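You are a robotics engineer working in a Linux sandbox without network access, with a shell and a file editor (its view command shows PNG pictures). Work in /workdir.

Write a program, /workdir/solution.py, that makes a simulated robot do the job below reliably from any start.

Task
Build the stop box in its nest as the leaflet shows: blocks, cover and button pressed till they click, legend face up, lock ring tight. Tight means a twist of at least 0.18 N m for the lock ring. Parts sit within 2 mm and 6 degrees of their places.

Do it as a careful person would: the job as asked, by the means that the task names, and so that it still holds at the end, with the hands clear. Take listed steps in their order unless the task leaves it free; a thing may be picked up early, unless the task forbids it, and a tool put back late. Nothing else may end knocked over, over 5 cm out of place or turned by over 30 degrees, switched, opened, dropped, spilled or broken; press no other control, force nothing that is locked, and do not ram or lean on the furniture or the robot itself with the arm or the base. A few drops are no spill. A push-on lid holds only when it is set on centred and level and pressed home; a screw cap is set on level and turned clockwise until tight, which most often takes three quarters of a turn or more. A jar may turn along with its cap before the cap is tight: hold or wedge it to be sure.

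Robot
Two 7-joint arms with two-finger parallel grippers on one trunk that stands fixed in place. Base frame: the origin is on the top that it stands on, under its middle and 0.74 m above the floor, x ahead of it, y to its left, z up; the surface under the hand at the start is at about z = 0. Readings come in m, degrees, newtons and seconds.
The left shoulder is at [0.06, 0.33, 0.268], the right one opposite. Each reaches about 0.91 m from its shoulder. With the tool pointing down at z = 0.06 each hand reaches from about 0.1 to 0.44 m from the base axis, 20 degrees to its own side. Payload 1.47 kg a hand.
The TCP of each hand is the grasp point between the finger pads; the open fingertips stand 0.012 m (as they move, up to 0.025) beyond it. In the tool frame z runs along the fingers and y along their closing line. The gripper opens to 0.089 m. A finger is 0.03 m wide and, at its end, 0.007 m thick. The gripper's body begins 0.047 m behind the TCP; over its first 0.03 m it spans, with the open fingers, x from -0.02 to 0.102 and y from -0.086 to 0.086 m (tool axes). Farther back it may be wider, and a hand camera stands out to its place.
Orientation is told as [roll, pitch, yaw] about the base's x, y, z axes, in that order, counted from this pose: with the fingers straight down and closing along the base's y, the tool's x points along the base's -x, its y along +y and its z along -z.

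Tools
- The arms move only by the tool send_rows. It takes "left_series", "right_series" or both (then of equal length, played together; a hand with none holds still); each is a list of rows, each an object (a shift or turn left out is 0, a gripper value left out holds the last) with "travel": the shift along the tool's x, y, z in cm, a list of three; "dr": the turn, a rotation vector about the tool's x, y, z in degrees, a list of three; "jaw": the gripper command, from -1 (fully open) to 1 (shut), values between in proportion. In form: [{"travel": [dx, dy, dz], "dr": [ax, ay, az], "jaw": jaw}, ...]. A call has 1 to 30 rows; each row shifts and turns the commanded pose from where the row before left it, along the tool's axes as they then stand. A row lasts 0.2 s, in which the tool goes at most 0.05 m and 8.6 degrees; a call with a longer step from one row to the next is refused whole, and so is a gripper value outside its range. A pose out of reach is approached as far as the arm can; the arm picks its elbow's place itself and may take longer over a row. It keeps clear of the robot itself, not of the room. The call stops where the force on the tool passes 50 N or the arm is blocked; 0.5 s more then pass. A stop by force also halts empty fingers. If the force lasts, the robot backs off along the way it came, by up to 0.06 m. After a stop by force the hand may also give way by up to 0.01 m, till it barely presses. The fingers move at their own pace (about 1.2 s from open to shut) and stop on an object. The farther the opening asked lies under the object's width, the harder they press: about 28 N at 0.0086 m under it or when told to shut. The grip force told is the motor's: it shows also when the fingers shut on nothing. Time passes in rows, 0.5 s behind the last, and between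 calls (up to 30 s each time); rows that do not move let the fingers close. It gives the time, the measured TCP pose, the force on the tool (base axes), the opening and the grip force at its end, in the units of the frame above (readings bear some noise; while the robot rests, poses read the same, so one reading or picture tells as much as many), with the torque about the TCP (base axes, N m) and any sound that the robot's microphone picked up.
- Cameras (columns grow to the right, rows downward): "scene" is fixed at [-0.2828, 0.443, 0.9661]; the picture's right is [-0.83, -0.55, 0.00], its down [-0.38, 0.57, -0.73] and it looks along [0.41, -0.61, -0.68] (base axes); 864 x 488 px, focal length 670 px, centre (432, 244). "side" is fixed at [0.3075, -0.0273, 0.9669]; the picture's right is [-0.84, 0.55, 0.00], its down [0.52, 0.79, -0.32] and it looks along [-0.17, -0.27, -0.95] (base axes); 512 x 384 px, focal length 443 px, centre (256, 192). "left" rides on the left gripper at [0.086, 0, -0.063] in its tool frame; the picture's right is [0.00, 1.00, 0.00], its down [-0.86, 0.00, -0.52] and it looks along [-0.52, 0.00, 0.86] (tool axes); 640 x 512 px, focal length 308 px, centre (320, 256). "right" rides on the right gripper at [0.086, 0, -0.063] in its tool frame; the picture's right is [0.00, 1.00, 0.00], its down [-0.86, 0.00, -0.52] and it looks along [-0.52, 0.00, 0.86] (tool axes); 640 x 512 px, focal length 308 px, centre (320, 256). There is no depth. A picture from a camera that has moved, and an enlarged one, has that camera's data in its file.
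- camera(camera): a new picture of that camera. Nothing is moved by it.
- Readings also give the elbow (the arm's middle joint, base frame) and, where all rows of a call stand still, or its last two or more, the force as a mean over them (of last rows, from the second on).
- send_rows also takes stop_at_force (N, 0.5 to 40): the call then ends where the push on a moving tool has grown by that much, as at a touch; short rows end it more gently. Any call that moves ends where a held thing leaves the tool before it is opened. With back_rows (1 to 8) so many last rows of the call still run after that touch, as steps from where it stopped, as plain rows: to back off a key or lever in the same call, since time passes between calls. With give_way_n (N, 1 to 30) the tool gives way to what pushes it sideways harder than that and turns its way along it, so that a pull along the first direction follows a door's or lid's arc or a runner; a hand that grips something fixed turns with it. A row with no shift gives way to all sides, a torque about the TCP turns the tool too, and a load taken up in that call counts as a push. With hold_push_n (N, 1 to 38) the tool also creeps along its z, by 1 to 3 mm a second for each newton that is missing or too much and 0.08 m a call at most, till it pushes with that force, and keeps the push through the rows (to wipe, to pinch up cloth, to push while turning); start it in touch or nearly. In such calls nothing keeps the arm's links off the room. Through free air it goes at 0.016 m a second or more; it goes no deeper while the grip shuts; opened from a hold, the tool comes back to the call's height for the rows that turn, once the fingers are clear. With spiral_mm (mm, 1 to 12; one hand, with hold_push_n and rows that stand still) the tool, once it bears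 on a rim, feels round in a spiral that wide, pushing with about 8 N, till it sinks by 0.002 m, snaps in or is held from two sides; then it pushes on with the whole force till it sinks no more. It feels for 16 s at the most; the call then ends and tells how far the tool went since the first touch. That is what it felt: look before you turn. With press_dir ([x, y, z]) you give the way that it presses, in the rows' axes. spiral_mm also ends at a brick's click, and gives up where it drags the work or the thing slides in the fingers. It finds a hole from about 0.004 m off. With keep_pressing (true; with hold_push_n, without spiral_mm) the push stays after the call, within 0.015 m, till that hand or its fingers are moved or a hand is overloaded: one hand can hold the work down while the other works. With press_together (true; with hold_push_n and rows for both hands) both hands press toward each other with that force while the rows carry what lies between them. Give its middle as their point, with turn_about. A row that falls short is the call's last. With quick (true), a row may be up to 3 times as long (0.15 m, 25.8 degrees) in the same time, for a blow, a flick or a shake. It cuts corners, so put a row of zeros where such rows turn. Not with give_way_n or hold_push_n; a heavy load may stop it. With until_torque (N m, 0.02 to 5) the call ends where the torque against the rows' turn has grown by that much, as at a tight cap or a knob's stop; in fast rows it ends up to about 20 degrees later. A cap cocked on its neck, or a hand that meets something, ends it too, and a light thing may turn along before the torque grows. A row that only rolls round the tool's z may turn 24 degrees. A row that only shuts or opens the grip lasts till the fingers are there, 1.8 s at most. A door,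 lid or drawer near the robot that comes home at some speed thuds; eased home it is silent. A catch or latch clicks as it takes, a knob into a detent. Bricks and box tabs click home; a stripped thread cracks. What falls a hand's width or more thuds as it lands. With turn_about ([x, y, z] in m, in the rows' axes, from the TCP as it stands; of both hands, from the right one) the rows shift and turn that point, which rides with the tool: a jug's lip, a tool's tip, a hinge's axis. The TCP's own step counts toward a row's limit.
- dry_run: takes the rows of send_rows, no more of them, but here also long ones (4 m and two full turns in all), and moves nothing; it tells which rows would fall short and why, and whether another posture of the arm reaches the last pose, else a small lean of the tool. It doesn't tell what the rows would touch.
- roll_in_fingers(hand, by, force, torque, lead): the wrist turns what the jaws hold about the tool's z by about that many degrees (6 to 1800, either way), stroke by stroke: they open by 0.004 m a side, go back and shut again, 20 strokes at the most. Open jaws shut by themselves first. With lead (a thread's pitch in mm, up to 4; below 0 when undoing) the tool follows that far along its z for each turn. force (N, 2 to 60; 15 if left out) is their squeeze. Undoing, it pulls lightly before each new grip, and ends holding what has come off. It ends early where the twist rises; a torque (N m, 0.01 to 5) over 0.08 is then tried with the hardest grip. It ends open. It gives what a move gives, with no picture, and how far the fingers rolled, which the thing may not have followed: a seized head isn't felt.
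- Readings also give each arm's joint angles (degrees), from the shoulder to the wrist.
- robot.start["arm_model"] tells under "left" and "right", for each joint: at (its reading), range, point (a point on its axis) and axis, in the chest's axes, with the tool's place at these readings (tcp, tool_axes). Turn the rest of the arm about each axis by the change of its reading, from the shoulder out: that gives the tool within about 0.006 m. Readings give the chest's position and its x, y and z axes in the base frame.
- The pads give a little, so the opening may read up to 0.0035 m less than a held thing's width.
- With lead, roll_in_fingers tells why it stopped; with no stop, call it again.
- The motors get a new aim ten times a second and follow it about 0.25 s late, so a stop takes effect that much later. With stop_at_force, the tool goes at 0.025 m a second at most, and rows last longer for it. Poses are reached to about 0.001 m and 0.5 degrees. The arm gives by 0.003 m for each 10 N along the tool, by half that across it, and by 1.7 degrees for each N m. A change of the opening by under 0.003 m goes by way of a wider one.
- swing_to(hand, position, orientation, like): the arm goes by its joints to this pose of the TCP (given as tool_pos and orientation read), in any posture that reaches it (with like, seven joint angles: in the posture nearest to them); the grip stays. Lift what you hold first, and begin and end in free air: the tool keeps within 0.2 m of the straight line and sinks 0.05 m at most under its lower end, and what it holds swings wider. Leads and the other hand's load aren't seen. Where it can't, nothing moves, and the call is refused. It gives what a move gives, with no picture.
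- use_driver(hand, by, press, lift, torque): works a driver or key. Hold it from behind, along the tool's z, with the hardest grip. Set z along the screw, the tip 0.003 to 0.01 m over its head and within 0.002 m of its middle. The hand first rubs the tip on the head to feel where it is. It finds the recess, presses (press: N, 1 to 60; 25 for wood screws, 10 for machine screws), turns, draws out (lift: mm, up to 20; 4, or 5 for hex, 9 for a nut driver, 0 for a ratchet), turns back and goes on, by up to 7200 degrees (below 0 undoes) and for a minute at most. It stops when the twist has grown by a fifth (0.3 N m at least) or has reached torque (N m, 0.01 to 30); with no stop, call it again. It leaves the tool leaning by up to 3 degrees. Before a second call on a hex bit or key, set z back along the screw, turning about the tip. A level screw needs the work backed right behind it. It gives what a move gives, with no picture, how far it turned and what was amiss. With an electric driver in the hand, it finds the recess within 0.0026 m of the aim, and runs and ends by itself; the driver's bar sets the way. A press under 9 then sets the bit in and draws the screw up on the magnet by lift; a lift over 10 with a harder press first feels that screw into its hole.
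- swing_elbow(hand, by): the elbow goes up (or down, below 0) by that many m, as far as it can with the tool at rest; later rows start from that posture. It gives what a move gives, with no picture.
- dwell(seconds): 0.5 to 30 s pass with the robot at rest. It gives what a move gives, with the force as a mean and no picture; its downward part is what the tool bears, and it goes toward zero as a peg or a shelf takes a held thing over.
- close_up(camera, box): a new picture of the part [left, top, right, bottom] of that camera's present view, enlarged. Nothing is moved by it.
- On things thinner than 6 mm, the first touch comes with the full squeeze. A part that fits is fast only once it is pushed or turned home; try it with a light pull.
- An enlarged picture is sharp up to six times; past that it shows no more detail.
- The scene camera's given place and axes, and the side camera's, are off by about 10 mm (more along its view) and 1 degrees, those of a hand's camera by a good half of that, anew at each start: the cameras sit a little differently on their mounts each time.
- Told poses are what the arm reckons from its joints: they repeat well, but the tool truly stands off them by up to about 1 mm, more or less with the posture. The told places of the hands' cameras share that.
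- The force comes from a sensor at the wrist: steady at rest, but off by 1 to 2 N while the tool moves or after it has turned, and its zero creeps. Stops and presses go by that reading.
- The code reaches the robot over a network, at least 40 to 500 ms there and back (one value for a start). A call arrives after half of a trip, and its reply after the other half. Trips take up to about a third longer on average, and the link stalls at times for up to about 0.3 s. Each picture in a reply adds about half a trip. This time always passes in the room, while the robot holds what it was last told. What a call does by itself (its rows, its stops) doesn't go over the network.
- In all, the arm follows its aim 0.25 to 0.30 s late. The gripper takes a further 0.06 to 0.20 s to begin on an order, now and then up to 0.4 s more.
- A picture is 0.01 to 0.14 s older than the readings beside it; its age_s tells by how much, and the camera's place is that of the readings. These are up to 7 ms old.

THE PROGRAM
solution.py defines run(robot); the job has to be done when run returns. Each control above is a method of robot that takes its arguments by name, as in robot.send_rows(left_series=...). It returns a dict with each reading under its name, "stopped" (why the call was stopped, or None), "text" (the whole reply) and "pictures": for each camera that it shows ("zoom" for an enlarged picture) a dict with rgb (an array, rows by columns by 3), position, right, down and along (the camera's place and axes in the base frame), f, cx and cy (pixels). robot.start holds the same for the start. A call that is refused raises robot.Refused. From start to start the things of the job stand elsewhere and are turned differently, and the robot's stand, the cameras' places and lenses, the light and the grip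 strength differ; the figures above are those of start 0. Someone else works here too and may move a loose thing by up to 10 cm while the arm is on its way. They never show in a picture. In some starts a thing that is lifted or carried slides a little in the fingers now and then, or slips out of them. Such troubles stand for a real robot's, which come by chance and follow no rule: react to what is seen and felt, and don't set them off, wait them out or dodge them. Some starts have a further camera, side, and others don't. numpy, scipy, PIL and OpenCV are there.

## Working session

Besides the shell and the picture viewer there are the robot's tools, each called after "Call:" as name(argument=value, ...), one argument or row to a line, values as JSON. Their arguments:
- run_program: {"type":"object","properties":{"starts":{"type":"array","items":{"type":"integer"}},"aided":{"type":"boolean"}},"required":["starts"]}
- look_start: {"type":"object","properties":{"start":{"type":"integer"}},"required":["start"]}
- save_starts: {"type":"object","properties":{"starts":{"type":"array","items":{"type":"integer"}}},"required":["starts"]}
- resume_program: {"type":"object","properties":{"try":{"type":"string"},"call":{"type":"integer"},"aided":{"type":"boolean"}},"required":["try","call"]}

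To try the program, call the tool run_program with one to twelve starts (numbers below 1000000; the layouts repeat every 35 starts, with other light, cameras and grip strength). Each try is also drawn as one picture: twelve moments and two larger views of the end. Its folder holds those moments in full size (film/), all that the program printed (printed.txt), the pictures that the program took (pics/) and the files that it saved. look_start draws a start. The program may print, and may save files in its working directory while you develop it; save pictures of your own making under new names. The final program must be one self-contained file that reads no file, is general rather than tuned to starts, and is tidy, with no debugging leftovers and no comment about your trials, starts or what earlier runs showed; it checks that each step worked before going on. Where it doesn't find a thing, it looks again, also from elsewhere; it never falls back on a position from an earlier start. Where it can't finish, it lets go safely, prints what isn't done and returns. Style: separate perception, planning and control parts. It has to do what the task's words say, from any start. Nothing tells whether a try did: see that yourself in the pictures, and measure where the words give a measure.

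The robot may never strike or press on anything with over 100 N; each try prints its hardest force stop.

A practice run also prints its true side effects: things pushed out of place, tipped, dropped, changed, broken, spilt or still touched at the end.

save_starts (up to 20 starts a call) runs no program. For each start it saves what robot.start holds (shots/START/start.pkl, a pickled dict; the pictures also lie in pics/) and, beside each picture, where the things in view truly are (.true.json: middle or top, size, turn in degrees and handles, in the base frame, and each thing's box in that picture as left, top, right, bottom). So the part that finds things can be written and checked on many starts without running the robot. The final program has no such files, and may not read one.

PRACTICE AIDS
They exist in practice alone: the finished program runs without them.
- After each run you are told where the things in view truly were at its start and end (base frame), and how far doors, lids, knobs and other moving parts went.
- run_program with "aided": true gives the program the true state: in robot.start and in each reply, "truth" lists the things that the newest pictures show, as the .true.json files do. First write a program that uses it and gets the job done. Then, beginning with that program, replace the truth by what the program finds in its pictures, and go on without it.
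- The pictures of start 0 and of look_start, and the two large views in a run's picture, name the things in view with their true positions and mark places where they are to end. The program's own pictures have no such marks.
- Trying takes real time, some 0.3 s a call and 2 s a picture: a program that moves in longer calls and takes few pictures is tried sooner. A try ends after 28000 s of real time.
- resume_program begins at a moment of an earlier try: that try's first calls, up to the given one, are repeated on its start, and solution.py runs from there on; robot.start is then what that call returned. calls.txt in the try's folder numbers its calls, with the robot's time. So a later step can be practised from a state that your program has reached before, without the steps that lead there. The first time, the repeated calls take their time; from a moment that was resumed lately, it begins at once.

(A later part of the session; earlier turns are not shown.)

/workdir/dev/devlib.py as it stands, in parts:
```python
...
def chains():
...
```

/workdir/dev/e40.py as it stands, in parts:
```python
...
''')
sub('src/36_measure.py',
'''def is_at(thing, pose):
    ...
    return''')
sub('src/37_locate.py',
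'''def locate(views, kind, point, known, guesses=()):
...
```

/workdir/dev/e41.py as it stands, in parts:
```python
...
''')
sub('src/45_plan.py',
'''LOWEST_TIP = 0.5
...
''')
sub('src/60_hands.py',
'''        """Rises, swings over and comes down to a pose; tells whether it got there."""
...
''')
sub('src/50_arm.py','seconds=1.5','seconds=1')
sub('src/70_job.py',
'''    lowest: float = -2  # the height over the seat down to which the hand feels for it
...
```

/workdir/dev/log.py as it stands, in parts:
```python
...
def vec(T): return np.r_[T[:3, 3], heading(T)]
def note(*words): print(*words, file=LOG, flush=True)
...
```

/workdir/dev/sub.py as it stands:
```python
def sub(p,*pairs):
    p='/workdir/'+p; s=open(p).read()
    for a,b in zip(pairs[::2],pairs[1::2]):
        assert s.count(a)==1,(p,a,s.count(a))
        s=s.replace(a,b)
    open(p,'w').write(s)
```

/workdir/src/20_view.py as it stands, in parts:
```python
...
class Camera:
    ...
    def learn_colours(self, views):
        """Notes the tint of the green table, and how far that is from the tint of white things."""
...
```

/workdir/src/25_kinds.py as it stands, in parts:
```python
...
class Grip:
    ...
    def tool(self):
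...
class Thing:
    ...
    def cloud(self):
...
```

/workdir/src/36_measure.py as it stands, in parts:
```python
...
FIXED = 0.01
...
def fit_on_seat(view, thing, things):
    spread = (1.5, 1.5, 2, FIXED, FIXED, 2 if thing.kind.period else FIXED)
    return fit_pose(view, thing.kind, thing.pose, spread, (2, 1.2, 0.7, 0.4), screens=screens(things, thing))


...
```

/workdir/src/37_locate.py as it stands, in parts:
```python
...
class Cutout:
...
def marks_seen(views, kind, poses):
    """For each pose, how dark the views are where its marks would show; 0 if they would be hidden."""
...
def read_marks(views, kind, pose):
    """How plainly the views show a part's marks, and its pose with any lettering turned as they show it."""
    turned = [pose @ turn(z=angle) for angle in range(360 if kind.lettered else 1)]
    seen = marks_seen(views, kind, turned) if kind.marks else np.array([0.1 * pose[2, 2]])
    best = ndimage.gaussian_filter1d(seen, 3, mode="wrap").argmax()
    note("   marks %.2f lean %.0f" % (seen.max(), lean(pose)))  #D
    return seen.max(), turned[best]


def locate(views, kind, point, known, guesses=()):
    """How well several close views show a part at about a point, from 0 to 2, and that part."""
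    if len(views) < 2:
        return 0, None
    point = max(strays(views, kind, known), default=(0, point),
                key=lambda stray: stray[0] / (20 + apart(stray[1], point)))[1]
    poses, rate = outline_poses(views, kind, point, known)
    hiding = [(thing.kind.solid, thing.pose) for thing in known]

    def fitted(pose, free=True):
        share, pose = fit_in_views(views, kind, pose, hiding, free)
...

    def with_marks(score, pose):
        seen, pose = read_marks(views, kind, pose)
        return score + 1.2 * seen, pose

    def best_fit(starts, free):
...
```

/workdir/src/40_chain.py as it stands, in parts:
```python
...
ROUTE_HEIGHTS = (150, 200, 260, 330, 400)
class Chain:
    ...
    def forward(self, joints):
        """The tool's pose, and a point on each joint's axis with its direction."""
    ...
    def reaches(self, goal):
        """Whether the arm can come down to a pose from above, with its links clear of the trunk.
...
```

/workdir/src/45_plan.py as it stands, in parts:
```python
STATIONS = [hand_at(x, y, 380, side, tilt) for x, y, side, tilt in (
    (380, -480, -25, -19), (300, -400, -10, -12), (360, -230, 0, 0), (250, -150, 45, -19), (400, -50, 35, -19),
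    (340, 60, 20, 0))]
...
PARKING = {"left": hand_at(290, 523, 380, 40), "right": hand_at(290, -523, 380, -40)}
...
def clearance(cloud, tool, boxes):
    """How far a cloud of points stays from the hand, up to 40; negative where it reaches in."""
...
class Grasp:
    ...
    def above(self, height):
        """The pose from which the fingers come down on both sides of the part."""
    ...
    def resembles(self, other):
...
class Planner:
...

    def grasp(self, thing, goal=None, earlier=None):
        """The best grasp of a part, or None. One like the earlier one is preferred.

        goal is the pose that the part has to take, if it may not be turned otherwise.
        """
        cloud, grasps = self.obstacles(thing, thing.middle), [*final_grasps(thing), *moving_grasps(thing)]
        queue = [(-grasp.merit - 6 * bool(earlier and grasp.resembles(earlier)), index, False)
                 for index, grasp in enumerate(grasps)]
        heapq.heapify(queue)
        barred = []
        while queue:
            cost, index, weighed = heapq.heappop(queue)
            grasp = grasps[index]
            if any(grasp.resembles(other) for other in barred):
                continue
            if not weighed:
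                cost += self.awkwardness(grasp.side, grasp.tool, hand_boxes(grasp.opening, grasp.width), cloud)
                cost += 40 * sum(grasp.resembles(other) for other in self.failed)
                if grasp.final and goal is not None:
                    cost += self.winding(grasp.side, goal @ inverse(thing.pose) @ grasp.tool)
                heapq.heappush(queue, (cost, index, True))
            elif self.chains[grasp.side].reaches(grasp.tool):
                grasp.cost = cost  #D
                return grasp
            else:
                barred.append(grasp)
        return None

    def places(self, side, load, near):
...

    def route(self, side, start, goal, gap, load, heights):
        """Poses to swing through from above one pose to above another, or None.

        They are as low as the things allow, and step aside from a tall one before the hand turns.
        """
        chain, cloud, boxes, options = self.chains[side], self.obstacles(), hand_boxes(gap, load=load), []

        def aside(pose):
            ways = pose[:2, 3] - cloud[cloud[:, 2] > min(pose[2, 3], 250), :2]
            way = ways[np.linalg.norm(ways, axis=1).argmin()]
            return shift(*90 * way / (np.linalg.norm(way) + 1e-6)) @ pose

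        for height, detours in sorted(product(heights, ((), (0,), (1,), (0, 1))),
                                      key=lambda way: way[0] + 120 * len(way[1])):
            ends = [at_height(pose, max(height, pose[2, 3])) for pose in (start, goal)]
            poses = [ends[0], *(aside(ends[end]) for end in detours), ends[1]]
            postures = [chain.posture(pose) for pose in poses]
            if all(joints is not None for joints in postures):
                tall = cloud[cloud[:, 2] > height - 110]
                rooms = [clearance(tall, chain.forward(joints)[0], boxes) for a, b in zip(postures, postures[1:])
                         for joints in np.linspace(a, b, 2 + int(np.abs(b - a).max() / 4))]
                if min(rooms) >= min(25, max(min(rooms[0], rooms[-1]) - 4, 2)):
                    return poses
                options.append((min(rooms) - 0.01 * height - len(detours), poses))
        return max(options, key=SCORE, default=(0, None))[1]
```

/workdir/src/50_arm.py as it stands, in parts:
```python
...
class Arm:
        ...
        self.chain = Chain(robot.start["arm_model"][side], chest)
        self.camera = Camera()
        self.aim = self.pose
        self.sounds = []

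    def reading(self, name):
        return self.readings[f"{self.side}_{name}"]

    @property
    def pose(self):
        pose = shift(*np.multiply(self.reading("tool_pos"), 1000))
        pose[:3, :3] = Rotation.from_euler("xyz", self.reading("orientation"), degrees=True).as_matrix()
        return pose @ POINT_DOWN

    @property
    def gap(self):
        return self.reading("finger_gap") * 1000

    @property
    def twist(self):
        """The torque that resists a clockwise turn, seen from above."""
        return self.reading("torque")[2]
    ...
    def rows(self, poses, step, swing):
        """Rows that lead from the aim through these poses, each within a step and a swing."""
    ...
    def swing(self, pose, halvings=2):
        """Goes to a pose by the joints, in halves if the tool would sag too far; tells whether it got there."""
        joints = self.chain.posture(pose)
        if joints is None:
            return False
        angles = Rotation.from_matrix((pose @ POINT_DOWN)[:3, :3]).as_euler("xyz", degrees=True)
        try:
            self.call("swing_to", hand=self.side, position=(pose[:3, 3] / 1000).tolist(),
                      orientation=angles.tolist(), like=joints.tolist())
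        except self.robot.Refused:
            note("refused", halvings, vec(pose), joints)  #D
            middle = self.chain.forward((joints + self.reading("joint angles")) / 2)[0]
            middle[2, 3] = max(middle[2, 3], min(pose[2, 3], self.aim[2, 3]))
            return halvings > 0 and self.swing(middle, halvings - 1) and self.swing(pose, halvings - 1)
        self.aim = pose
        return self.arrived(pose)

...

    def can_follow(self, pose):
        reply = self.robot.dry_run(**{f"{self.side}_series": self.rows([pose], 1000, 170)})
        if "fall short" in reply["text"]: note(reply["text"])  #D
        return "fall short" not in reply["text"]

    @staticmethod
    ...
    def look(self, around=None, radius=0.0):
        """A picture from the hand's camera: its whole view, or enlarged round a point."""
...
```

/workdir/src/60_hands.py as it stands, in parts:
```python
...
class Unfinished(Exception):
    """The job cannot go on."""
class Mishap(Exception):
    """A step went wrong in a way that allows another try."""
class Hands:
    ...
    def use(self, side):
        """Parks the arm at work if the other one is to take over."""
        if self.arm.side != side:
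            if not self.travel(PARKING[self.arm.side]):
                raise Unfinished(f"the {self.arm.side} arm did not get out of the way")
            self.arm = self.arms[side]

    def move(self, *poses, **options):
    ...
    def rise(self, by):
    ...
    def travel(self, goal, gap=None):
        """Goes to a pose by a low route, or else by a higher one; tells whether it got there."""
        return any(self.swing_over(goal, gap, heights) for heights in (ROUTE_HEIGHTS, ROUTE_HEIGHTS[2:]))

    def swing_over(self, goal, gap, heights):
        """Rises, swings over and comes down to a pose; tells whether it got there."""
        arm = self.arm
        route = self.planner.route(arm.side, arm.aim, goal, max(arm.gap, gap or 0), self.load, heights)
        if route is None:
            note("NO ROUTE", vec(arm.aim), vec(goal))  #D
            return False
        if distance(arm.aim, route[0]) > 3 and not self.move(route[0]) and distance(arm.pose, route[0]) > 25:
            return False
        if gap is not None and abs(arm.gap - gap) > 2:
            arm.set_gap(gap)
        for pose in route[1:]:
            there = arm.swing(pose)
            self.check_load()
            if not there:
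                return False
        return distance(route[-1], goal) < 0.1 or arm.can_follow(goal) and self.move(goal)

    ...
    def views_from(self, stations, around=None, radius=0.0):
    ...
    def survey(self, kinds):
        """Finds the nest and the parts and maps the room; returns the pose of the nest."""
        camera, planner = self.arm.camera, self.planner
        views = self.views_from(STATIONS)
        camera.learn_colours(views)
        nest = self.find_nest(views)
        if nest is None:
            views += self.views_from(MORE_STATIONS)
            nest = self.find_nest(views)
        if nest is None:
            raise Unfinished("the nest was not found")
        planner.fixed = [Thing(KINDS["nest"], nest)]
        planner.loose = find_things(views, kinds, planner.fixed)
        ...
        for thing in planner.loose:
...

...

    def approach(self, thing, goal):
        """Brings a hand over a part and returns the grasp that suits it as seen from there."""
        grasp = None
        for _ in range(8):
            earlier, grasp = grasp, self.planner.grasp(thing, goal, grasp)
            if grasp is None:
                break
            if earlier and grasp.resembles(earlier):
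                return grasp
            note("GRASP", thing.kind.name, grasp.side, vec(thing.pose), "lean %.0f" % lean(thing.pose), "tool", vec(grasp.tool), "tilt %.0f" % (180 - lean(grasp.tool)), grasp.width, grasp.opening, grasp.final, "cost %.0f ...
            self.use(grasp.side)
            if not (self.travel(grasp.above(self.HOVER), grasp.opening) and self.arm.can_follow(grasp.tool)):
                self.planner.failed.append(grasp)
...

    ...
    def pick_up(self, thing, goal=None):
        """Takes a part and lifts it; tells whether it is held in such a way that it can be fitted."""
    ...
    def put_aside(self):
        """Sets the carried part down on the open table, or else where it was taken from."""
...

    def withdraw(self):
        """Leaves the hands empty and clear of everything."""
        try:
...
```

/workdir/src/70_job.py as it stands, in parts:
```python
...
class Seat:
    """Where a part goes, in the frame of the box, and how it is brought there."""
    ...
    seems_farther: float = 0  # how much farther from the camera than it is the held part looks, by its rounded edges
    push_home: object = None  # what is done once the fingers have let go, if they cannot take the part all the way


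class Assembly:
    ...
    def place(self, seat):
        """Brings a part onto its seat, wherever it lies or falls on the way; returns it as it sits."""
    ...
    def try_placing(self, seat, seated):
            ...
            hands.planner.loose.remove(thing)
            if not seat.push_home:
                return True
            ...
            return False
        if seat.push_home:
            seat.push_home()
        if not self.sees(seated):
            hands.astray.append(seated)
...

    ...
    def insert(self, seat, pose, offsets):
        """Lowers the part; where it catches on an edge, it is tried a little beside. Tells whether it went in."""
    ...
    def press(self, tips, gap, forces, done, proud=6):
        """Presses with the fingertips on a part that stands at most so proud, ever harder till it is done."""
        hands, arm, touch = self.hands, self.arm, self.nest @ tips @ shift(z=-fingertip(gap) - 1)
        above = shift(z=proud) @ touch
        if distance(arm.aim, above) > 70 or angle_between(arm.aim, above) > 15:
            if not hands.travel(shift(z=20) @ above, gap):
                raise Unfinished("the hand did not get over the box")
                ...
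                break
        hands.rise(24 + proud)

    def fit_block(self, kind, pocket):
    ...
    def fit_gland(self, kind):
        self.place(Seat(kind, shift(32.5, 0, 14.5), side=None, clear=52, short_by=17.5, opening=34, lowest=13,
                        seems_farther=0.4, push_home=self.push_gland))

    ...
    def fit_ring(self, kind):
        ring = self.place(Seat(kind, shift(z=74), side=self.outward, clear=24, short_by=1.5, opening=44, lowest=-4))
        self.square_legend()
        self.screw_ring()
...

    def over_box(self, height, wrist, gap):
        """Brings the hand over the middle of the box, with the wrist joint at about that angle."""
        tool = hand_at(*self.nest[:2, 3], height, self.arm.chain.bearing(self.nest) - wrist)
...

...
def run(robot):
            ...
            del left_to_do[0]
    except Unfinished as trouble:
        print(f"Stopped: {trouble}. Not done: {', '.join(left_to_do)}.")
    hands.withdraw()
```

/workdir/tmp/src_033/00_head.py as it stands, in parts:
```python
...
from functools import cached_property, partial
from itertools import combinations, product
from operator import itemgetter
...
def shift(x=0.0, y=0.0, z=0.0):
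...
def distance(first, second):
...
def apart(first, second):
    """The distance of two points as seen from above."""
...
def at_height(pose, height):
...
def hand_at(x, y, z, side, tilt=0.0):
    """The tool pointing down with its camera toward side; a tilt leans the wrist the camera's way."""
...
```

```bash
cd /workdir; grep -h "O>" runs/037_start81/log.txt | head -6; python3 - <<'E'
import re
for s in (81,97,31,84):
    print('---',s)
    L=[l for l in open(f'runs/037_start{s}/log.txt') if l.startswith(('ORACLE','   O>'))]
    for i in range(0,len(L),4):
        def code(t):
            if 'fall short' not in t: return 'ok'
            if 'no clear posture' in t: return 'NO'+('/turn' if 'it does with' in t else '')
            return 'other:'+t.split(';')[-1][:30].strip() if 0 else 'post'
        print(re.sub(r'\s+',' ',L[i][7:]).strip()[:100].ljust(92),[code(t) for t in L[i+1:i+4]])
E
```

```text
   O> 0.4s right hand would fall short: row 1 (row 1: the arm would meet the robot's body; short by 0.06 m and 19.0 degrees; no clear posture reaches the last pose from here)
   O> 0.3s right hand would fall short: row 1 (row 1: the arm would meet the robot's body; short by 0.045 m and 17.0 degrees; no clear posture reaches the last pose from here)
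   O> 0.1s every row is in reach
   O> 0.5s right hand would fall short: row 1 (row 1: the arm would meet the robot's body; short by 0.07 m and 23.0 degrees; no clear posture reaches the last pose from here)
   O> 0.3s right hand would fall short: row 1 (row 1: the arm would meet the robot's body; short by 0.049 m and 18.0 degrees; no clear posture reaches the last pose from here)
   O> 0.3s right hand would fall short: row 1 (row 1: the arm would meet the robot's body; short by 0.038 m and 16.0 degrees; another posture of the arm reaches the last pose)
--- 81
red block right [ 165.22 -359.8 39.4 96. ] tilt 45 12 there False ok False                   ['NO', 'NO', 'ok']
red block right [ 163.55 -343.95 50.32 96. ] tilt 45 12 there False ok False                 ['NO', 'NO', 'post']
red block right [ 164.07 -340.42 46.72 6. ] tilt 31 34 there False ok False                  ['NO/turn', 'NO/turn', 'ok']
red block right [ 163.4 -342.54 31.94 96. ] tilt 45 12 there False ok False                  ['NO', 'NO', 'post']
red block right [ 166.99 -376.68 29.5 96. ] tilt 45 12 there True ok True                    ['ok', 'ok', 'ok']
red block left [ 176.12 -339.16 29.36 6. ] tilt 0 34 there False ok False                    ['NO/turn', 'NO/turn', 'NO']
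red block left [ 167.66 -340.04 36.77 6. ] tilt 15 34 there False ok False                   ['ok', 'post', 'NO/turn']
red block right [ 151.79 -341.71 37.81 6. ] tilt 31 34 there False ok False                  ['NO', 'NO', 'NO']
red block left [ 170.15 -339.78 43.36 6. ] tilt 0 34 there False ok False                    ['NO/turn', 'NO/turn', 'NO']
red block left [ 153.11 -341.57 32.4 6. ] tilt 15 34 there False ok False                    ['NO', 'NO', 'NO']
red block left [ 182.43 -338.49 41.97 6. ] tilt 15 34 there True ok True                     ['ok', 'ok', 'post']
red block left [ 174.69 -339.31 41.47 -174. ] tilt 45 34 there True ok True                  ['ok', 'ok', 'ok']
red block right [ 159.39 -304.35 29.5 -84. ] tilt 45 12 there False ok False                 ['NO', 'NO', 'NO/turn']
red block left [ 150.95 -341.8 47.48 6. ] tilt 15 34 there False ok False                    ['NO', 'NO', 'NO']
red block left [ 164.07 -340.42 46.72 6. ] tilt 31 34 there False ok False                   ['NO', 'NO', 'ok']
red block left [ 160.63 -340.78 35.81 -174. ] tilt 45 34 there False ok False                ['NO', 'NO', 'NO']
red block right [ 184.31 -338.29 41.75 6. ] tilt 31 34 there True ok True                    ['ok', 'ok', 'ok']
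red block left [ 151.79 -341.71 37.81 6. ] tilt 31 34 there False ok False                   ['NO', 'NO', 'NO']
red block right [ 161.16 -321.23 39.4 -84. ] tilt 45 12 there False ok False                 ['NO', 'NO', 'NO']
red block left [ 183.78 -338.35 41.85 -174. ] tilt 30 34 there False ok False                ['NO/turn', 'post', 'NO/turn']
red block left [ 160.08 -310.97 27.87 -84. ] tilt 62 12 there False ok False                 ['NO', 'NO', 'NO']
red block right [ 170.55 -339.74 32.32 6. ] tilt 31 34 there True ok True                    ['ok', 'ok', 'ok']
red block left [ 159.39 -304.35 29.5 -84. ] tilt 45 12 there False ok False                  ['NO', 'NO', 'NO']
red block left [ 156.23 -341.25 29.36 6. ] tilt 0 34 there False ok False                    ['NO', 'NO', 'NO']
red block left [ 161.33 -322.81 37.39 -84. ] tilt 62 12 there False ok False                 ['NO', 'NO', 'NO']
red block left [ 184.31 -338.29 41.75 6. ] tilt 31 34 there True ok True                     ['ok', 'ok', 'ok']
red block right [ 248.49 -238.2 29.88 48. ] tilt 0 12 there True ok True                     ['ok', 'ok', 'ok']
red block right [ 239.91 -247.72 43.07 48. ] tilt 15 12 there True ok True                   ['ok', 'ok', 'ok']
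red block right [ 239.11 -255.32 36.77 -42. ] tilt 15 34 there True ok True                  ['ok', 'ok', 'ok']
red block right [ 232.96 -255.44 31.36 48. ] tilt 15 12 there True ok True                   ['ok', 'ok', 'ok']
red block right [ 237.57 -253.94 29.04 138. ] tilt 15 34 there True ok True                  ['ok', 'ok', 'ok']
red block right [ 246.91 -239.95 31.85 48. ] tilt 15 12 there True ok True                   ['ok', 'ok', 'ok']
red block right [ 227.63 -261.36 47.99 48. ] tilt 15 12 there True ok True                   ['ok', 'ok', 'ok']
red block right [ 235.24 -251.84 44.37 138. ] tilt 15 34 there True ok True                  ['ok', 'ok', 'ok']
--- 97
green block right [110.66 5. 54.36 9. ] tilt 0 34 there True ok True                         ['ok', 'ok', 'ok']
green block right [109.71 4.85 42.56 9. ] tilt 15 34 there True ok True                      ['ok', 'ok', 'ok']
green block right [119.27 6.36 28.44 9. ] tilt 15 34 there True ok True                      ['ok', 'ok', 'ok']
green block right [113.6 5.46 36.6 9. ] tilt 31 34 there True ok True                        ['ok', 'ok', 'ok']
green block right [97.5 2.91 34.72 9. ] tilt 31 34 there True ok True                        ['ok', 'ok', 'ok']
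green block right [110.66 5. 43.36 9. ] tilt 0 34 there True ok True                         ['ok', 'ok', 'ok']
green block right [99.54 3.24 49.81 9. ] tilt 31 34 there True ok True                       ['ok', 'ok', 'ok']
green block right [ 115.17 5.71 41.47 -171. ] tilt 45 34 there True ok True                  ['post', 'post', 'post']
green block right [ 115.28 5.73 26.21 -171. ] tilt 62 34 there True ok True                  ['post', 'post', 'post']
green block right [94.5 2.44 35.3 9. ] tilt 15 34 there True ok True                         ['ok', 'ok', 'ok']
green block right [ 118.08 6.17 42.44 -171. ] tilt 62 34 there True ok True                  ['post', 'post', 'post']
green block right [ 103.09 3.8 41.17 -171. ] tilt 62 34 there True ok True                   ['post', 'post', 'post']
green block left [109.71 4.85 42.56 9. ] tilt 15 34 there True ok True                       ['ok', 'ok', 'ok']
green block left [119.27 6.36 28.44 9. ] tilt 15 34 there True ok True                       ['ok', 'ok', 'ok']
green block left [113.6 5.46 36.6 9. ] tilt 31 34 there True ok True                         ['ok', 'ok', 'ok']
green block right [ 101.2 3.5 35.81 -171. ] tilt 45 34 there True ok True                    ['post', 'post', 'post']
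green block left [97.5 2.91 34.72 9. ] tilt 31 34 there True ok True                         ['ok', 'ok', 'ok']
green block right [104.28 0.49 41.84 99. ] tilt 45 12 there True ok True                     ['post', 'post', 'ok']
green block left [110.66 5. 43.36 9. ] tilt 0 34 there True ok True                          ['ok', 'ok', 'ok']
green block right [ 124.19 7.14 41.85 -171. ] tilt 30 34 there True ok True                  ['post', 'post', 'post']
green block left [99.54 3.24 49.81 9. ] tilt 31 34 there True ok True                        ['ok', 'ok', 'ok']
green block left [ 115.17 5.71 41.47 -171. ] tilt 45 34 there True ok True                   ['ok', 'ok', 'ok']
green block left [ 115.28 5.73 26.21 -171. ] tilt 62 34 there True ok True                   ['ok', 'ok', 'ok']
green block left [ 118.08 6.17 42.44 -171. ] tilt 62 34 there True ok True                   ['ok', 'ok', 'ok']
green block left [94.5 2.44 35.3 9. ] tilt 15 34 there True ok True                          ['ok', 'ok', 'ok']
green block left [ 103.09 3.8 41.17 -171. ] tilt 62 34 there True ok True                    ['ok', 'ok', 'ok']
cover right [ 88.77 -164.38 36.09 33. ] tilt 15 68 there True ok True                        ['ok', 'ok', 'ok']
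cover right [ 76.4 -172.41 31.26 33. ] tilt 15 68 there True ok True                         ['ok', 'ok', 'ok']
cover right [ 103.53 -154.79 28.36 33. ] tilt 15 68 there True ok True                       ['ok', 'ok', 'ok']
cover right [ 94.18 -180.62 31.57 123. ] tilt 15 68 there True ok True                       ['ok', 'ok', 'ok']
cover right [ 80.96 -169.45 28.36 -147. ] tilt 15 68 there True ok True                      ['post', 'post', 'post']
cover right [ 93.77 -161.14 31.26 -147. ] tilt 15 68 there True ok True                      ['post', 'post', 'post']
cover right [ 94.61 -181.27 28.67 -57. ] tilt 15 68 there True ok True                       ['ok', 'ok', 'ok']
cover right [ 83.94 -164.85 28.36 -57. ] tilt 15 68 there True ok True                       ['ok', 'ok', 'ok']
--- 31
cover right [ 112.16 -195.88 28.36 48. ] tilt 15 68 there True ok True                       ['ok', 'ok', 'ok']
cover right [ 96.16 -210.96 37.12 -42. ] tilt 30 68 there True ok True                       ['post', 'post', 'post']
cover right [ 97.83 -212.47 32.83 138. ] tilt 31 68 there True ok True                       ['ok', 'ok', 'ok']
cover right [ 101.43 -207.79 30.19 -132. ] tilt 30 68 there True ok True                     ['ok', 'ok', 'post']
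cover right [ 112.16 -195.88 28.36 -132. ] tilt 15 68 there False ok False                   ['post', 'post', 'NO/turn']
cover right [ 86.85 -202.58 30.26 138. ] tilt 31 68 there True ok True                       ['ok', 'ok', 'ok']
cover right [ 84.14 -200.14 37.12 -42. ] tilt 30 68 there True ok True                       ['ok', 'post', 'post']
cover right [ 91.39 -218.95 30.19 -132. ] tilt 30 68 there False ok False                    ['ok', 'post', 'NO/turn']
cover left [ 110.21 -198.05 25.09 48. ] tilt 0 68 there False ok False                       ['NO/turn', 'NO/turn', 'NO/turn']
cover right [ 108.28 -221.88 32.87 -42. ] tilt 30 68 there False ok False                    ['NO/turn', 'NO/turn', 'post']
cover right [ 96.3 -213.5 42.26 48. ] tilt 31 68 there True ok True                          ['ok', 'ok', 'ok']
cover left [ 100.38 -208.96 36.09 48. ] tilt 15 68 there False ok False                      ['ok', 'NO/turn', 'NO/turn']
cover left [ 90.51 -219.93 31.26 48. ] tilt 15 68 there False ok False                       ['NO/turn', 'NO/turn', 'NO/turn']
cover left [ 112.16 -195.88 28.36 48. ] tilt 15 68 there False ok False                      ['ok', 'ok', 'NO/turn']
cover left [ 101.43 -207.79 30.19 -132. ] tilt 30 68 there False ok False                    ['ok', 'post', 'NO/turn']
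cover left [ 112.16 -195.88 28.36 -132. ] tilt 15 68 there False ok False                    ['ok', 'ok', 'NO/turn']
cover left [ 111.48 -196.64 30.19 -132. ] tilt 30 68 there False ok False                    ['ok', 'ok', 'NO/turn']
cover right [ 111.91 -196.16 42.26 48. ] tilt 31 68 there True ok True                       ['ok', 'ok', 'ok']
cover left [ 104.49 -204.4 30.46 -132. ] tilt 45 68 there False ok False                     ['ok', 'ok', 'NO/turn']
cover left [ 93.18 -216.95 31.94 -132. ] tilt 45 68 there False ok False                     ['ok', 'post', 'NO/turn']
cover left [ 91.39 -218.95 30.19 -132. ] tilt 30 68 there False ok False                     ['ok', 'post', 'NO/turn']
cover right [ 87.94 -222.78 33.12 48. ] tilt 31 68 there True ok True                        ['ok', 'ok', 'ok']
cover left [ 106.27 -202.42 41.88 -132. ] tilt 15 68 there False ok False                    ['NO/turn', 'NO/turn', 'NO/turn']
cover left [ 85.18 -201.08 31.57 -42. ] tilt 15 68 there False ok False                      ['NO/turn', 'NO/turn', 'NO']
cover right [ 75.29 -192.18 32.83 138. ] tilt 31 68 there True ok True                       ['ok', 'ok', 'ok']
cover left [ 114.9 -192.84 36.11 -132. ] tilt 45 68 there False ok False                     ['ok', 'ok', 'NO/turn']
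button right [ 193.4 -357.24 29.32 -15. ] tilt 31 39.6 there True ok True                    ['ok', 'ok', 'ok']
button right [ 193.65 -355.32 29.32 -0. ] tilt 31 39.6 there True ok True                    ['ok', 'ok', 'ok']
button right [ 193.4 -353.41 29.32 15. ] tilt 31 39.6 there True ok True                     ['ok', 'ok', 'ok']
button right [ 192.66 -351.62 29.32 30. ] tilt 31 39.6 there True ok True                    ['ok', 'ok', 'ok']
button right [ 191.48 -350.09 29.32 45. ] tilt 31 39.6 there True ok True                    ['ok', 'ok', 'ok']
button right [ 191.27 -350.3 29.3 -135. ] tilt 30 39.6 there True ok True                    ['ok', 'ok', 'ok']
button right [ 193.84 -342.17 29.3 -120. ] tilt 30 39.6 there True ok True                   ['ok', 'ok', 'ok']
button right [ 185.4 -355.81 29.3 -150. ] tilt 30 39.6 there True ok True                    ['ok', 'ok', 'ok']
--- 84
cover right [ 208.1 -306.59 28.36 -9. ] tilt 15 68 there True ok True                        ['ok', 'ok', 'ok']
cover right [ 196.62 -304.77 37.12 -9. ] tilt 31 68 there True ok True                       ['ok', 'ok', 'ok']
cover right [ 181.64 -302.4 37.12 -9. ] tilt 31 68 there True ok True                        ['ok', 'ok', 'ok']
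cover right [ 189.27 -285.41 37.12 -99. ] tilt 30 68 there True ok True                      ['ok', 'ok', 'ok']
cover right [ 214.44 -307.59 30.26 -9. ] tilt 31 68 there True ok True                       ['ok', 'ok', 'ok']
cover right [ 188.09 -292.83 30.46 -99. ] tilt 45 68 there False ok False                    ['NO/turn', 'NO/turn', 'ok']
cover right [ 190.53 -277.47 36.11 -99. ] tilt 45 68 there True ok True                      ['ok', 'ok', 'ok']
cover left [ 186.46 -303.16 25.09 -9. ] tilt 0 68 there False ok False                       ['NO/turn', 'NO/turn', 'NO/turn']
cover left [ 193.37 -304.25 39.09 -9. ] tilt 0 68 there False ok False                       ['NO/turn', 'NO/turn', 'NO/turn']
cover left [ 205.22 -306.13 25.09 -9. ] tilt 0 68 there False ok False                       ['NO/turn', 'ok', 'NO/turn']
cover right [ 186.35 -303.85 32.79 -99. ] tilt 30 68 there False ok False                    ['NO', 'NO/turn', 'ok']
cover right [ 185.78 -307.43 34.06 -99. ] tilt 45 68 there False ok False                    ['NO', 'NO/turn', 'ok']
cover left [ 190.72 -303.83 36.09 -9. ] tilt 15 68 there True ok True                        ['ok', 'ok', 'ok']
cover left [ 176.15 -301.53 31.26 -9. ] tilt 15 68 there False ok False                      ['ok', 'ok', 'NO/turn']
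cover left [ 208.1 -306.59 28.36 -9. ] tilt 15 68 there True ok True                         ['ok', 'ok', 'ok']
cover left [ 173.62 -301.13 33.09 -9. ] tilt 0 68 there False ok False                       ['NO/turn', 'NO/turn', 'NO']
cover left [ 196.62 -304.77 37.12 -9. ] tilt 31 68 there True ok True                        ['ok', 'ok', 'ok']
cover left [ 189.27 -285.41 37.12 -99. ] tilt 30 68 there False ok False                     ['ok', 'ok', 'NO/turn']
cover left [ 190.01 -280.75 31.26 -99. ] tilt 15 68 there False ok False                     ['ok', 'NO/turn', 'NO/turn']
cover left [ 201.74 -305.58 32.79 171. ] tilt 30 68 there False ok False                     ['post', 'post', 'NO/turn']
cover left [ 181.64 -302.4 37.12 -9. ] tilt 31 68 there True ok True                         ['ok', 'ok', 'ok']
cover left [ 189.43 -284.39 33.09 -99. ] tilt 0 68 there False ok False                      ['NO/turn', 'NO/turn', 'NO']
cover left [ 188.09 -292.83 30.46 -99. ] tilt 45 68 there False ok False                     ['NO/turn', 'NO/turn', 'ok']
cover left [ 187.13 -298.9 36.09 -99. ] tilt 15 68 there False ok False                      ['NO', 'NO/turn', 'NO']
button right [124.03 -49.35 32.87 -30. ] tilt 0 39.6 there True ok True                      ['ok', 'ok', 'ok']
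button right [124.03 -49.35 32.87 -15. ] tilt 0 39.6 there True ok True                      ['ok', 'ok', 'ok']
button right [124.03 -49.35 32.87 -45. ] tilt 0 39.6 there True ok True                      ['ok', 'ok', 'ok']
button right [124.03 -49.35 32.87 -0. ] tilt 0 39.6 there True ok True                       ['ok', 'ok', 'ok']
button right [130.09 -52.85 25.87 -30. ] tilt 0 39.6 there True ok True                      ['ok', 'ok', 'ok']
button right [127.74 -49.35 30.87 -0. ] tilt 15 39.6 there True ok True                      ['ok', 'ok', 'ok']
button right [127.61 -50.31 30.87 -15. ] tilt 15 39.6 there True ok True                     ['ok', 'ok', 'ok']
button right [134.61 -46.51 30.87 15. ] tilt 15 39.6 there True ok True                      ['ok', 'ok', 'ok']
```

```bash
cd /workdir/dev; cat > e42.py <<'E'
from sub import sub
sub('src/00_head.py', "from itertools import combinations, product", "from itertools import combinations, islice, product")
sub('src/45_plan.py',
'''    def grasp(self, thing, goal=None, earlier=None):
        """The best grasp of a part, or None. One like the earlier one is preferred.

        goal is the pose that the part has to take, if it may not be turned otherwise.
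        """
''','''    def grasps(self, thing, goal=None, earlier=None):
        """Grasps of a part, the best first; the next one is for when the arm does not reach the last.

        One like the earlier one is preferred. goal is the pose that the part has to take, if it may not be turned.
        """
''',
'''        barred = []
        while queue:
            cost, index, weighed = heapq.heappop(queue)
            grasp = grasps[index]
            if any(grasp.resembles(other) for other in barred):
                continue
''','''        barred = []
        while queue:
            cost, index, weighed = heapq.heappop(queue)
            grasp = grasps[index]
            chain = self.chains[grasp.side]
            out = apart(grasp.tool[:3, 3], chain.foot)
            if any(out < other_out + 4 and grasp.resembles(other) for other, other_out in barred):
                continue
''',
'''            elif self.chains[grasp.side].reaches(grasp.tool):
                grasp.cost = cost  #D
                return grasp
            else:
                barred.append(grasp)
        return None
''','''                continue
            barred.append((grasp, out))
            if chain.reaches(grasp.tool):
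                grasp.cost = cost  #D
                yield grasp
''',
'''    def route(self, side, start, goal, gap, load, heights):
        """Poses to swing through from above one pose to above another, or None.
''','''    def route(self, side, start, joints, goal, gap, load, heights):
        """Poses to swing through from above the start, where the arm has these joint angles, to above the goal.
''',
'''            postures = [chain.posture(pose) for pose in poses]
            if all(joints is not None for joints in postures):
                tall = cloud[cloud[:, 2] > height - 110]
                rooms = [clearance(tall, chain.forward(joints)[0], boxes) for a, b in zip(postures, postures[1:])
                         for joints in np.linspace(a, b, 2 + int(np.abs(b - a).max() / 4))]
''','''            postures = [chain.posture(pose) for pose in poses]
            if postures[0] is None and distance(ends[0], start) < 60:
                postures[0] = np.array(joints)
            if all(posture is not None for posture in postures):
                tall = cloud[cloud[:, 2] > height - 110]
                rooms = [clearance(tall, chain.forward(posture)[0], boxes) for a, b in zip(postures, postures[1:])
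                         for posture in np.linspace(a, b, 2 + int(np.abs(b - a).max() / 4))]
''')
sub('src/50_arm.py',
'''    def can_follow(self, pose):
        reply = self.robot.dry_run(**{f"{self.side}_series": self.rows([pose], 1000, 170)})
        if "fall short" in reply["text"]: note(reply["text"])  #D
        return "fall short" not in reply["text"]
''','''    def dry_run(self, pose):
        return self.robot.dry_run(**{f"{self.side}_series": self.rows([pose], 1000, 170)})["text"]

    def can_follow(self, pose):
        """Whether the tool gets to a pose in a straight line."""
        return "fall short" not in self.dry_run(pose)

    def can_reach(self, pose):
        """Whether the tool gets to a pose in any posture."""
        return "no clear posture" not in self.dry_run(pose)
''',
'''    @property
    def twist(self):''','''    @property
    def joints(self):
        return np.array(self.reading("joint angles"))

    @property
    def twist(self):''',
'''(joints + self.reading("joint angles")) / 2''', '''(joints + self.joints) / 2''')
sub('src/45_plan.py', "postures[0] = np.array(joints)", "postures[0] = joints")
sub('src/60_hands.py',
'''        return any(self.swing_over(goal, gap, heights) for heights in (ROUTE_HEIGHTS, ROUTE_HEIGHTS[2:]))
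''','''        if not self.arm.can_reach(goal):
            note("NO REACH", vec(goal))  #D
            return False
        return any(self.swing_over(goal, gap, heights) for heights in (ROUTE_HEIGHTS, ROUTE_HEIGHTS[2:]))
''',
"arm.aim, goal, max(arm.gap", "arm.aim, arm.joints, goal, max(arm.gap",
'''        if self.arm.side != side:
            if not self.travel(PARKING[self.arm.side]):
                raise Unfinished(f"the {self.arm.side} arm did not get out of the way")
            self.arm = self.arms[side]
''','''        parking = PARKING[self.arm.side]
        if self.arm.side != side and distance(self.arm.aim, parking) > 5 and not self.travel(parking):
            raise Unfinished(f"the {self.arm.side} arm did not get out of the way")
        self.arm = self.arms[side]
''',
'''        views = self.views_from(STATIONS)
        camera.learn_colours(views)
''','''        views = self.views_from(STATIONS) or [self.arm.look()]
        camera.learn_colours(views)
''',
'''    def approach(self, thing, goal):
''','''    def reaches(self, grasp):
        """Whether its arm can come down to a grasp once the other arm is out of the way."""
        self.use(grasp.side)
        return self.arm.can_reach(grasp.tool) and self.arm.can_reach(at_height(grasp.tool, ROUTE_HEIGHTS[0]))

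    def approach(self, thing, goal):
''',
'''            earlier, grasp = grasp, self.planner.grasp(thing, goal, grasp)
            if grasp is None:
                break
            if earlier and grasp.resembles(earlier):
                return grasp
''','''            earlier = grasp
            grasp = next(filter(self.reaches, islice(self.planner.grasps(thing, goal, earlier), 100)), None)
            if grasp is None:
                break
            if earlier and grasp.resembles(earlier) and distance(self.arm.aim, earlier.above(self.HOVER)) < 5:
                return grasp
''',
'''            self.use(grasp.side)
            if not (self.travel(grasp.above''','''            if not (self.travel(grasp.above''',
'''    def withdraw(self):
''','''    def take_for_flipped(self, thing):
        """Moves a part to the open table. It looks the same either way up, and counts as upside down from now on."""
        self.planner.loose.insert(0, thing)
        self.pick_up(thing)
        self.put_aside()
        for other in self.planner.loose + self.astray:
            if other.kind is thing.kind:
                other.pose, other.exact = other.pose @ thing.kind.flip, True

    def withdraw(self):
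''')
sub('src/37_locate.py',
'''    seen = marks_seen(views, kind, turned) if kind.marks else np.array([0.1 * pose[2, 2]])
''','''    seen = marks_seen(views, kind, turned)
''',
'''def locate(views, kind, point, known, guesses=()):
    """How well several close views show a part at about a point, from 0 to 2, and that part."""
''','''def locate(views, kind, point, known, guesses):
    """How well several close views show a part at about a point, from 0 to 2, and that part.

    guesses are poses that it may have; a part without marks is taken to be the same way up as in the first.
    """
''',
'''    def with_marks(score, pose):
''','''    def with_marks(score, pose):
        if not kind.marks:
            return pose[:3, 2] @ guesses[0][:3, 2], pose
''')
sub('src/36_measure.py',
'''    spread = (1.5, 1.5, 2, FIXED''', '''    spread = (1.5, 1.5, 0.4 if thing.kind.thin else 2, FIXED''')
sub('src/70_job.py',
'''    push_home: object = None  # what is done once the fingers have let go, if they cannot take the part all the way
''','''    follow_up: object = None  # what is done to the part once the fingers have let go
''',
"if not seat.push_home:", "if not seat.follow_up:",
'''        if seat.push_home:
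            seat.push_home()
''','''        if seat.follow_up:
            seat.follow_up()
''',
"push_home=self.push_gland", "follow_up=self.push_gland",
'''        """Presses with the fingertips on a part that stands at most so proud, ever harder till it is done."""
''','''        """Presses with the fingertips on a part that stands at most so proud, ever harder till it is done.

        Returns how far below the given place the fingertips got.
        """
''',
'''        hands.rise(24 + proud)
''','''        depth = touch[2, 3] - arm.pose[2, 3]
        hands.rise(24 + proud)
        return depth
''',
'''        ring = self.place(Seat(kind, shift(z=74), side=self.outward, clear=24, short_by=1.5, opening=44, lowest=-4))
''','''        ring = self.place(Seat(kind, shift(z=74), side=self.outward, clear=24, short_by=1.5, opening=44, lowest=-4,
                               follow_up=partial(self.try_thread, kind)))
''',
'''    def over_box(self, height, wrist, gap):
''','''    def try_thread(self, kind):
        """Presses lightly on the ring. Its thread catches one way up only, so one that sinks is turned over."""
        if self.press(hand_at(0, 0, 84, self.outward), 25, [2], done=lambda: True) > 5:
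            self.hands.take_for_flipped(Thing(kind, self.nest @ shift(z=65), exact=True))
            raise Mishap("the thread of the ring did not catch")

    def over_box(self, height, wrist, gap):
''',
'''    except Unfinished as trouble:
        print(f"Stopped: {trouble}. Not done: {', '.join(left_to_do)}.")
    hands.withdraw()
''','''    except (Unfinished, robot.Refused) as trouble:
        print(f"Stopped: {trouble}. Not done: {', '.join(left_to_do)}.")
    finally:
        hands.withdraw()
''')
E
PYTHONPATH=.:$PYTHONPATH python3 e42.py && ./build.sh && grep -n "def grasps" -A32 ../src/45_plan.py; grep -n "def fingertip" -A6 ../src/*.py
```

```text
157:    def grasps(self, thing, goal=None, earlier=None):
158-        """Grasps of a part, the best first; the next one is for when the arm does not reach the last.
159-
160-        One like the earlier one is preferred. goal is the pose that the part has to take, if it may not be turned.
161-        """
162-        cloud, grasps = self.obstacles(thing, thing.middle), [*final_grasps(thing), *moving_grasps(thing)]
163-        queue = [(-grasp.merit - 6 * bool(earlier and grasp.resembles(earlier)), index, False)
164-                 for index, grasp in enumerate(grasps)]
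165-        heapq.heapify(queue)
166-        barred = []
167-        while queue:
168-            cost, index, weighed = heapq.heappop(queue)
169-            grasp = grasps[index]
170-            chain = self.chains[grasp.side]
171-            out = apart(grasp.tool[:3, 3], chain.foot)
172-            if any(out < other_out + 4 and grasp.resembles(other) for other, other_out in barred):
173-                continue
174-            if not weighed:
175-                cost += self.awkwardness(grasp.side, grasp.tool, hand_boxes(grasp.opening, grasp.width), cloud)
176-                cost += 40 * sum(grasp.resembles(other) for other in self.failed)
177-                if grasp.final and goal is not None:
178-                    cost += self.winding(grasp.side, goal @ inverse(thing.pose) @ grasp.tool)
179-                heapq.heappush(queue, (cost, index, True))
180-                continue
181-            barred.append((grasp, out))
182-            if chain.reaches(grasp.tool):
183-                grasp.cost = cost  #D
184-                yield grasp
185-
186-    def places(self, side, load, near):
187-        """Poses of the tool that set a held part down where the right hand can take it again, the best first."""
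188-        cloud, boxes = self.obstacles(), hand_boxes(load.grasp.opening, load.grasp.width)
189-        spots = self.room.cells[::2, ::2].reshape(-1, 2)
../src/10_shapes.py:139:def fingertip(gap):
../src/10_shapes.py-140-    """How far the fingertips stand beyond the TCP: they swing on links of 55 mm."""
../src/10_shapes.py-141-    return np.sqrt(55 ** 2 - (35.47 - (FULL_GAP - gap) / 2) ** 2) - 31.04
../src/10_shapes.py-142-
../src/10_shapes.py-143-
../src/10_shapes.py-144-def fingers(gap):
../src/10_shapes.py-145-    """The two fingers in the tool's frame."""
```

```bash
cd /workdir/dev; cat > e43.py <<'E'
from sub import sub
sub('src/45_plan.py',
'''        One like the earlier one is preferred. goal is the pose that the part has to take, if it may not be turned.
        """
''','''        goal is the pose that the part has to take, if it may not be turned otherwise. With an earlier grasp they
        are for the same arm, and one like it is preferred.
        """
''',
'''                 for index, grasp in enumerate(grasps)]
''','''                 for index, grasp in enumerate(grasps) if not earlier or grasp.side == earlier.side]
''')
sub('src/60_hands.py',
'''            if grasp is None:
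                break
            if earlier and grasp.resembles(earlier) and distance(self.arm.aim, earlier.above(self.HOVER)) < 5:
                return grasp
''','''            if grasp is None:
                if earlier is None:
                    break
                continue
            if earlier and grasp.resembles(earlier):
                return grasp
''')
E
PYTHONPATH=.:$PYTHONPATH python3 e43.py && ./build.sh
```

```text
(no output)
```

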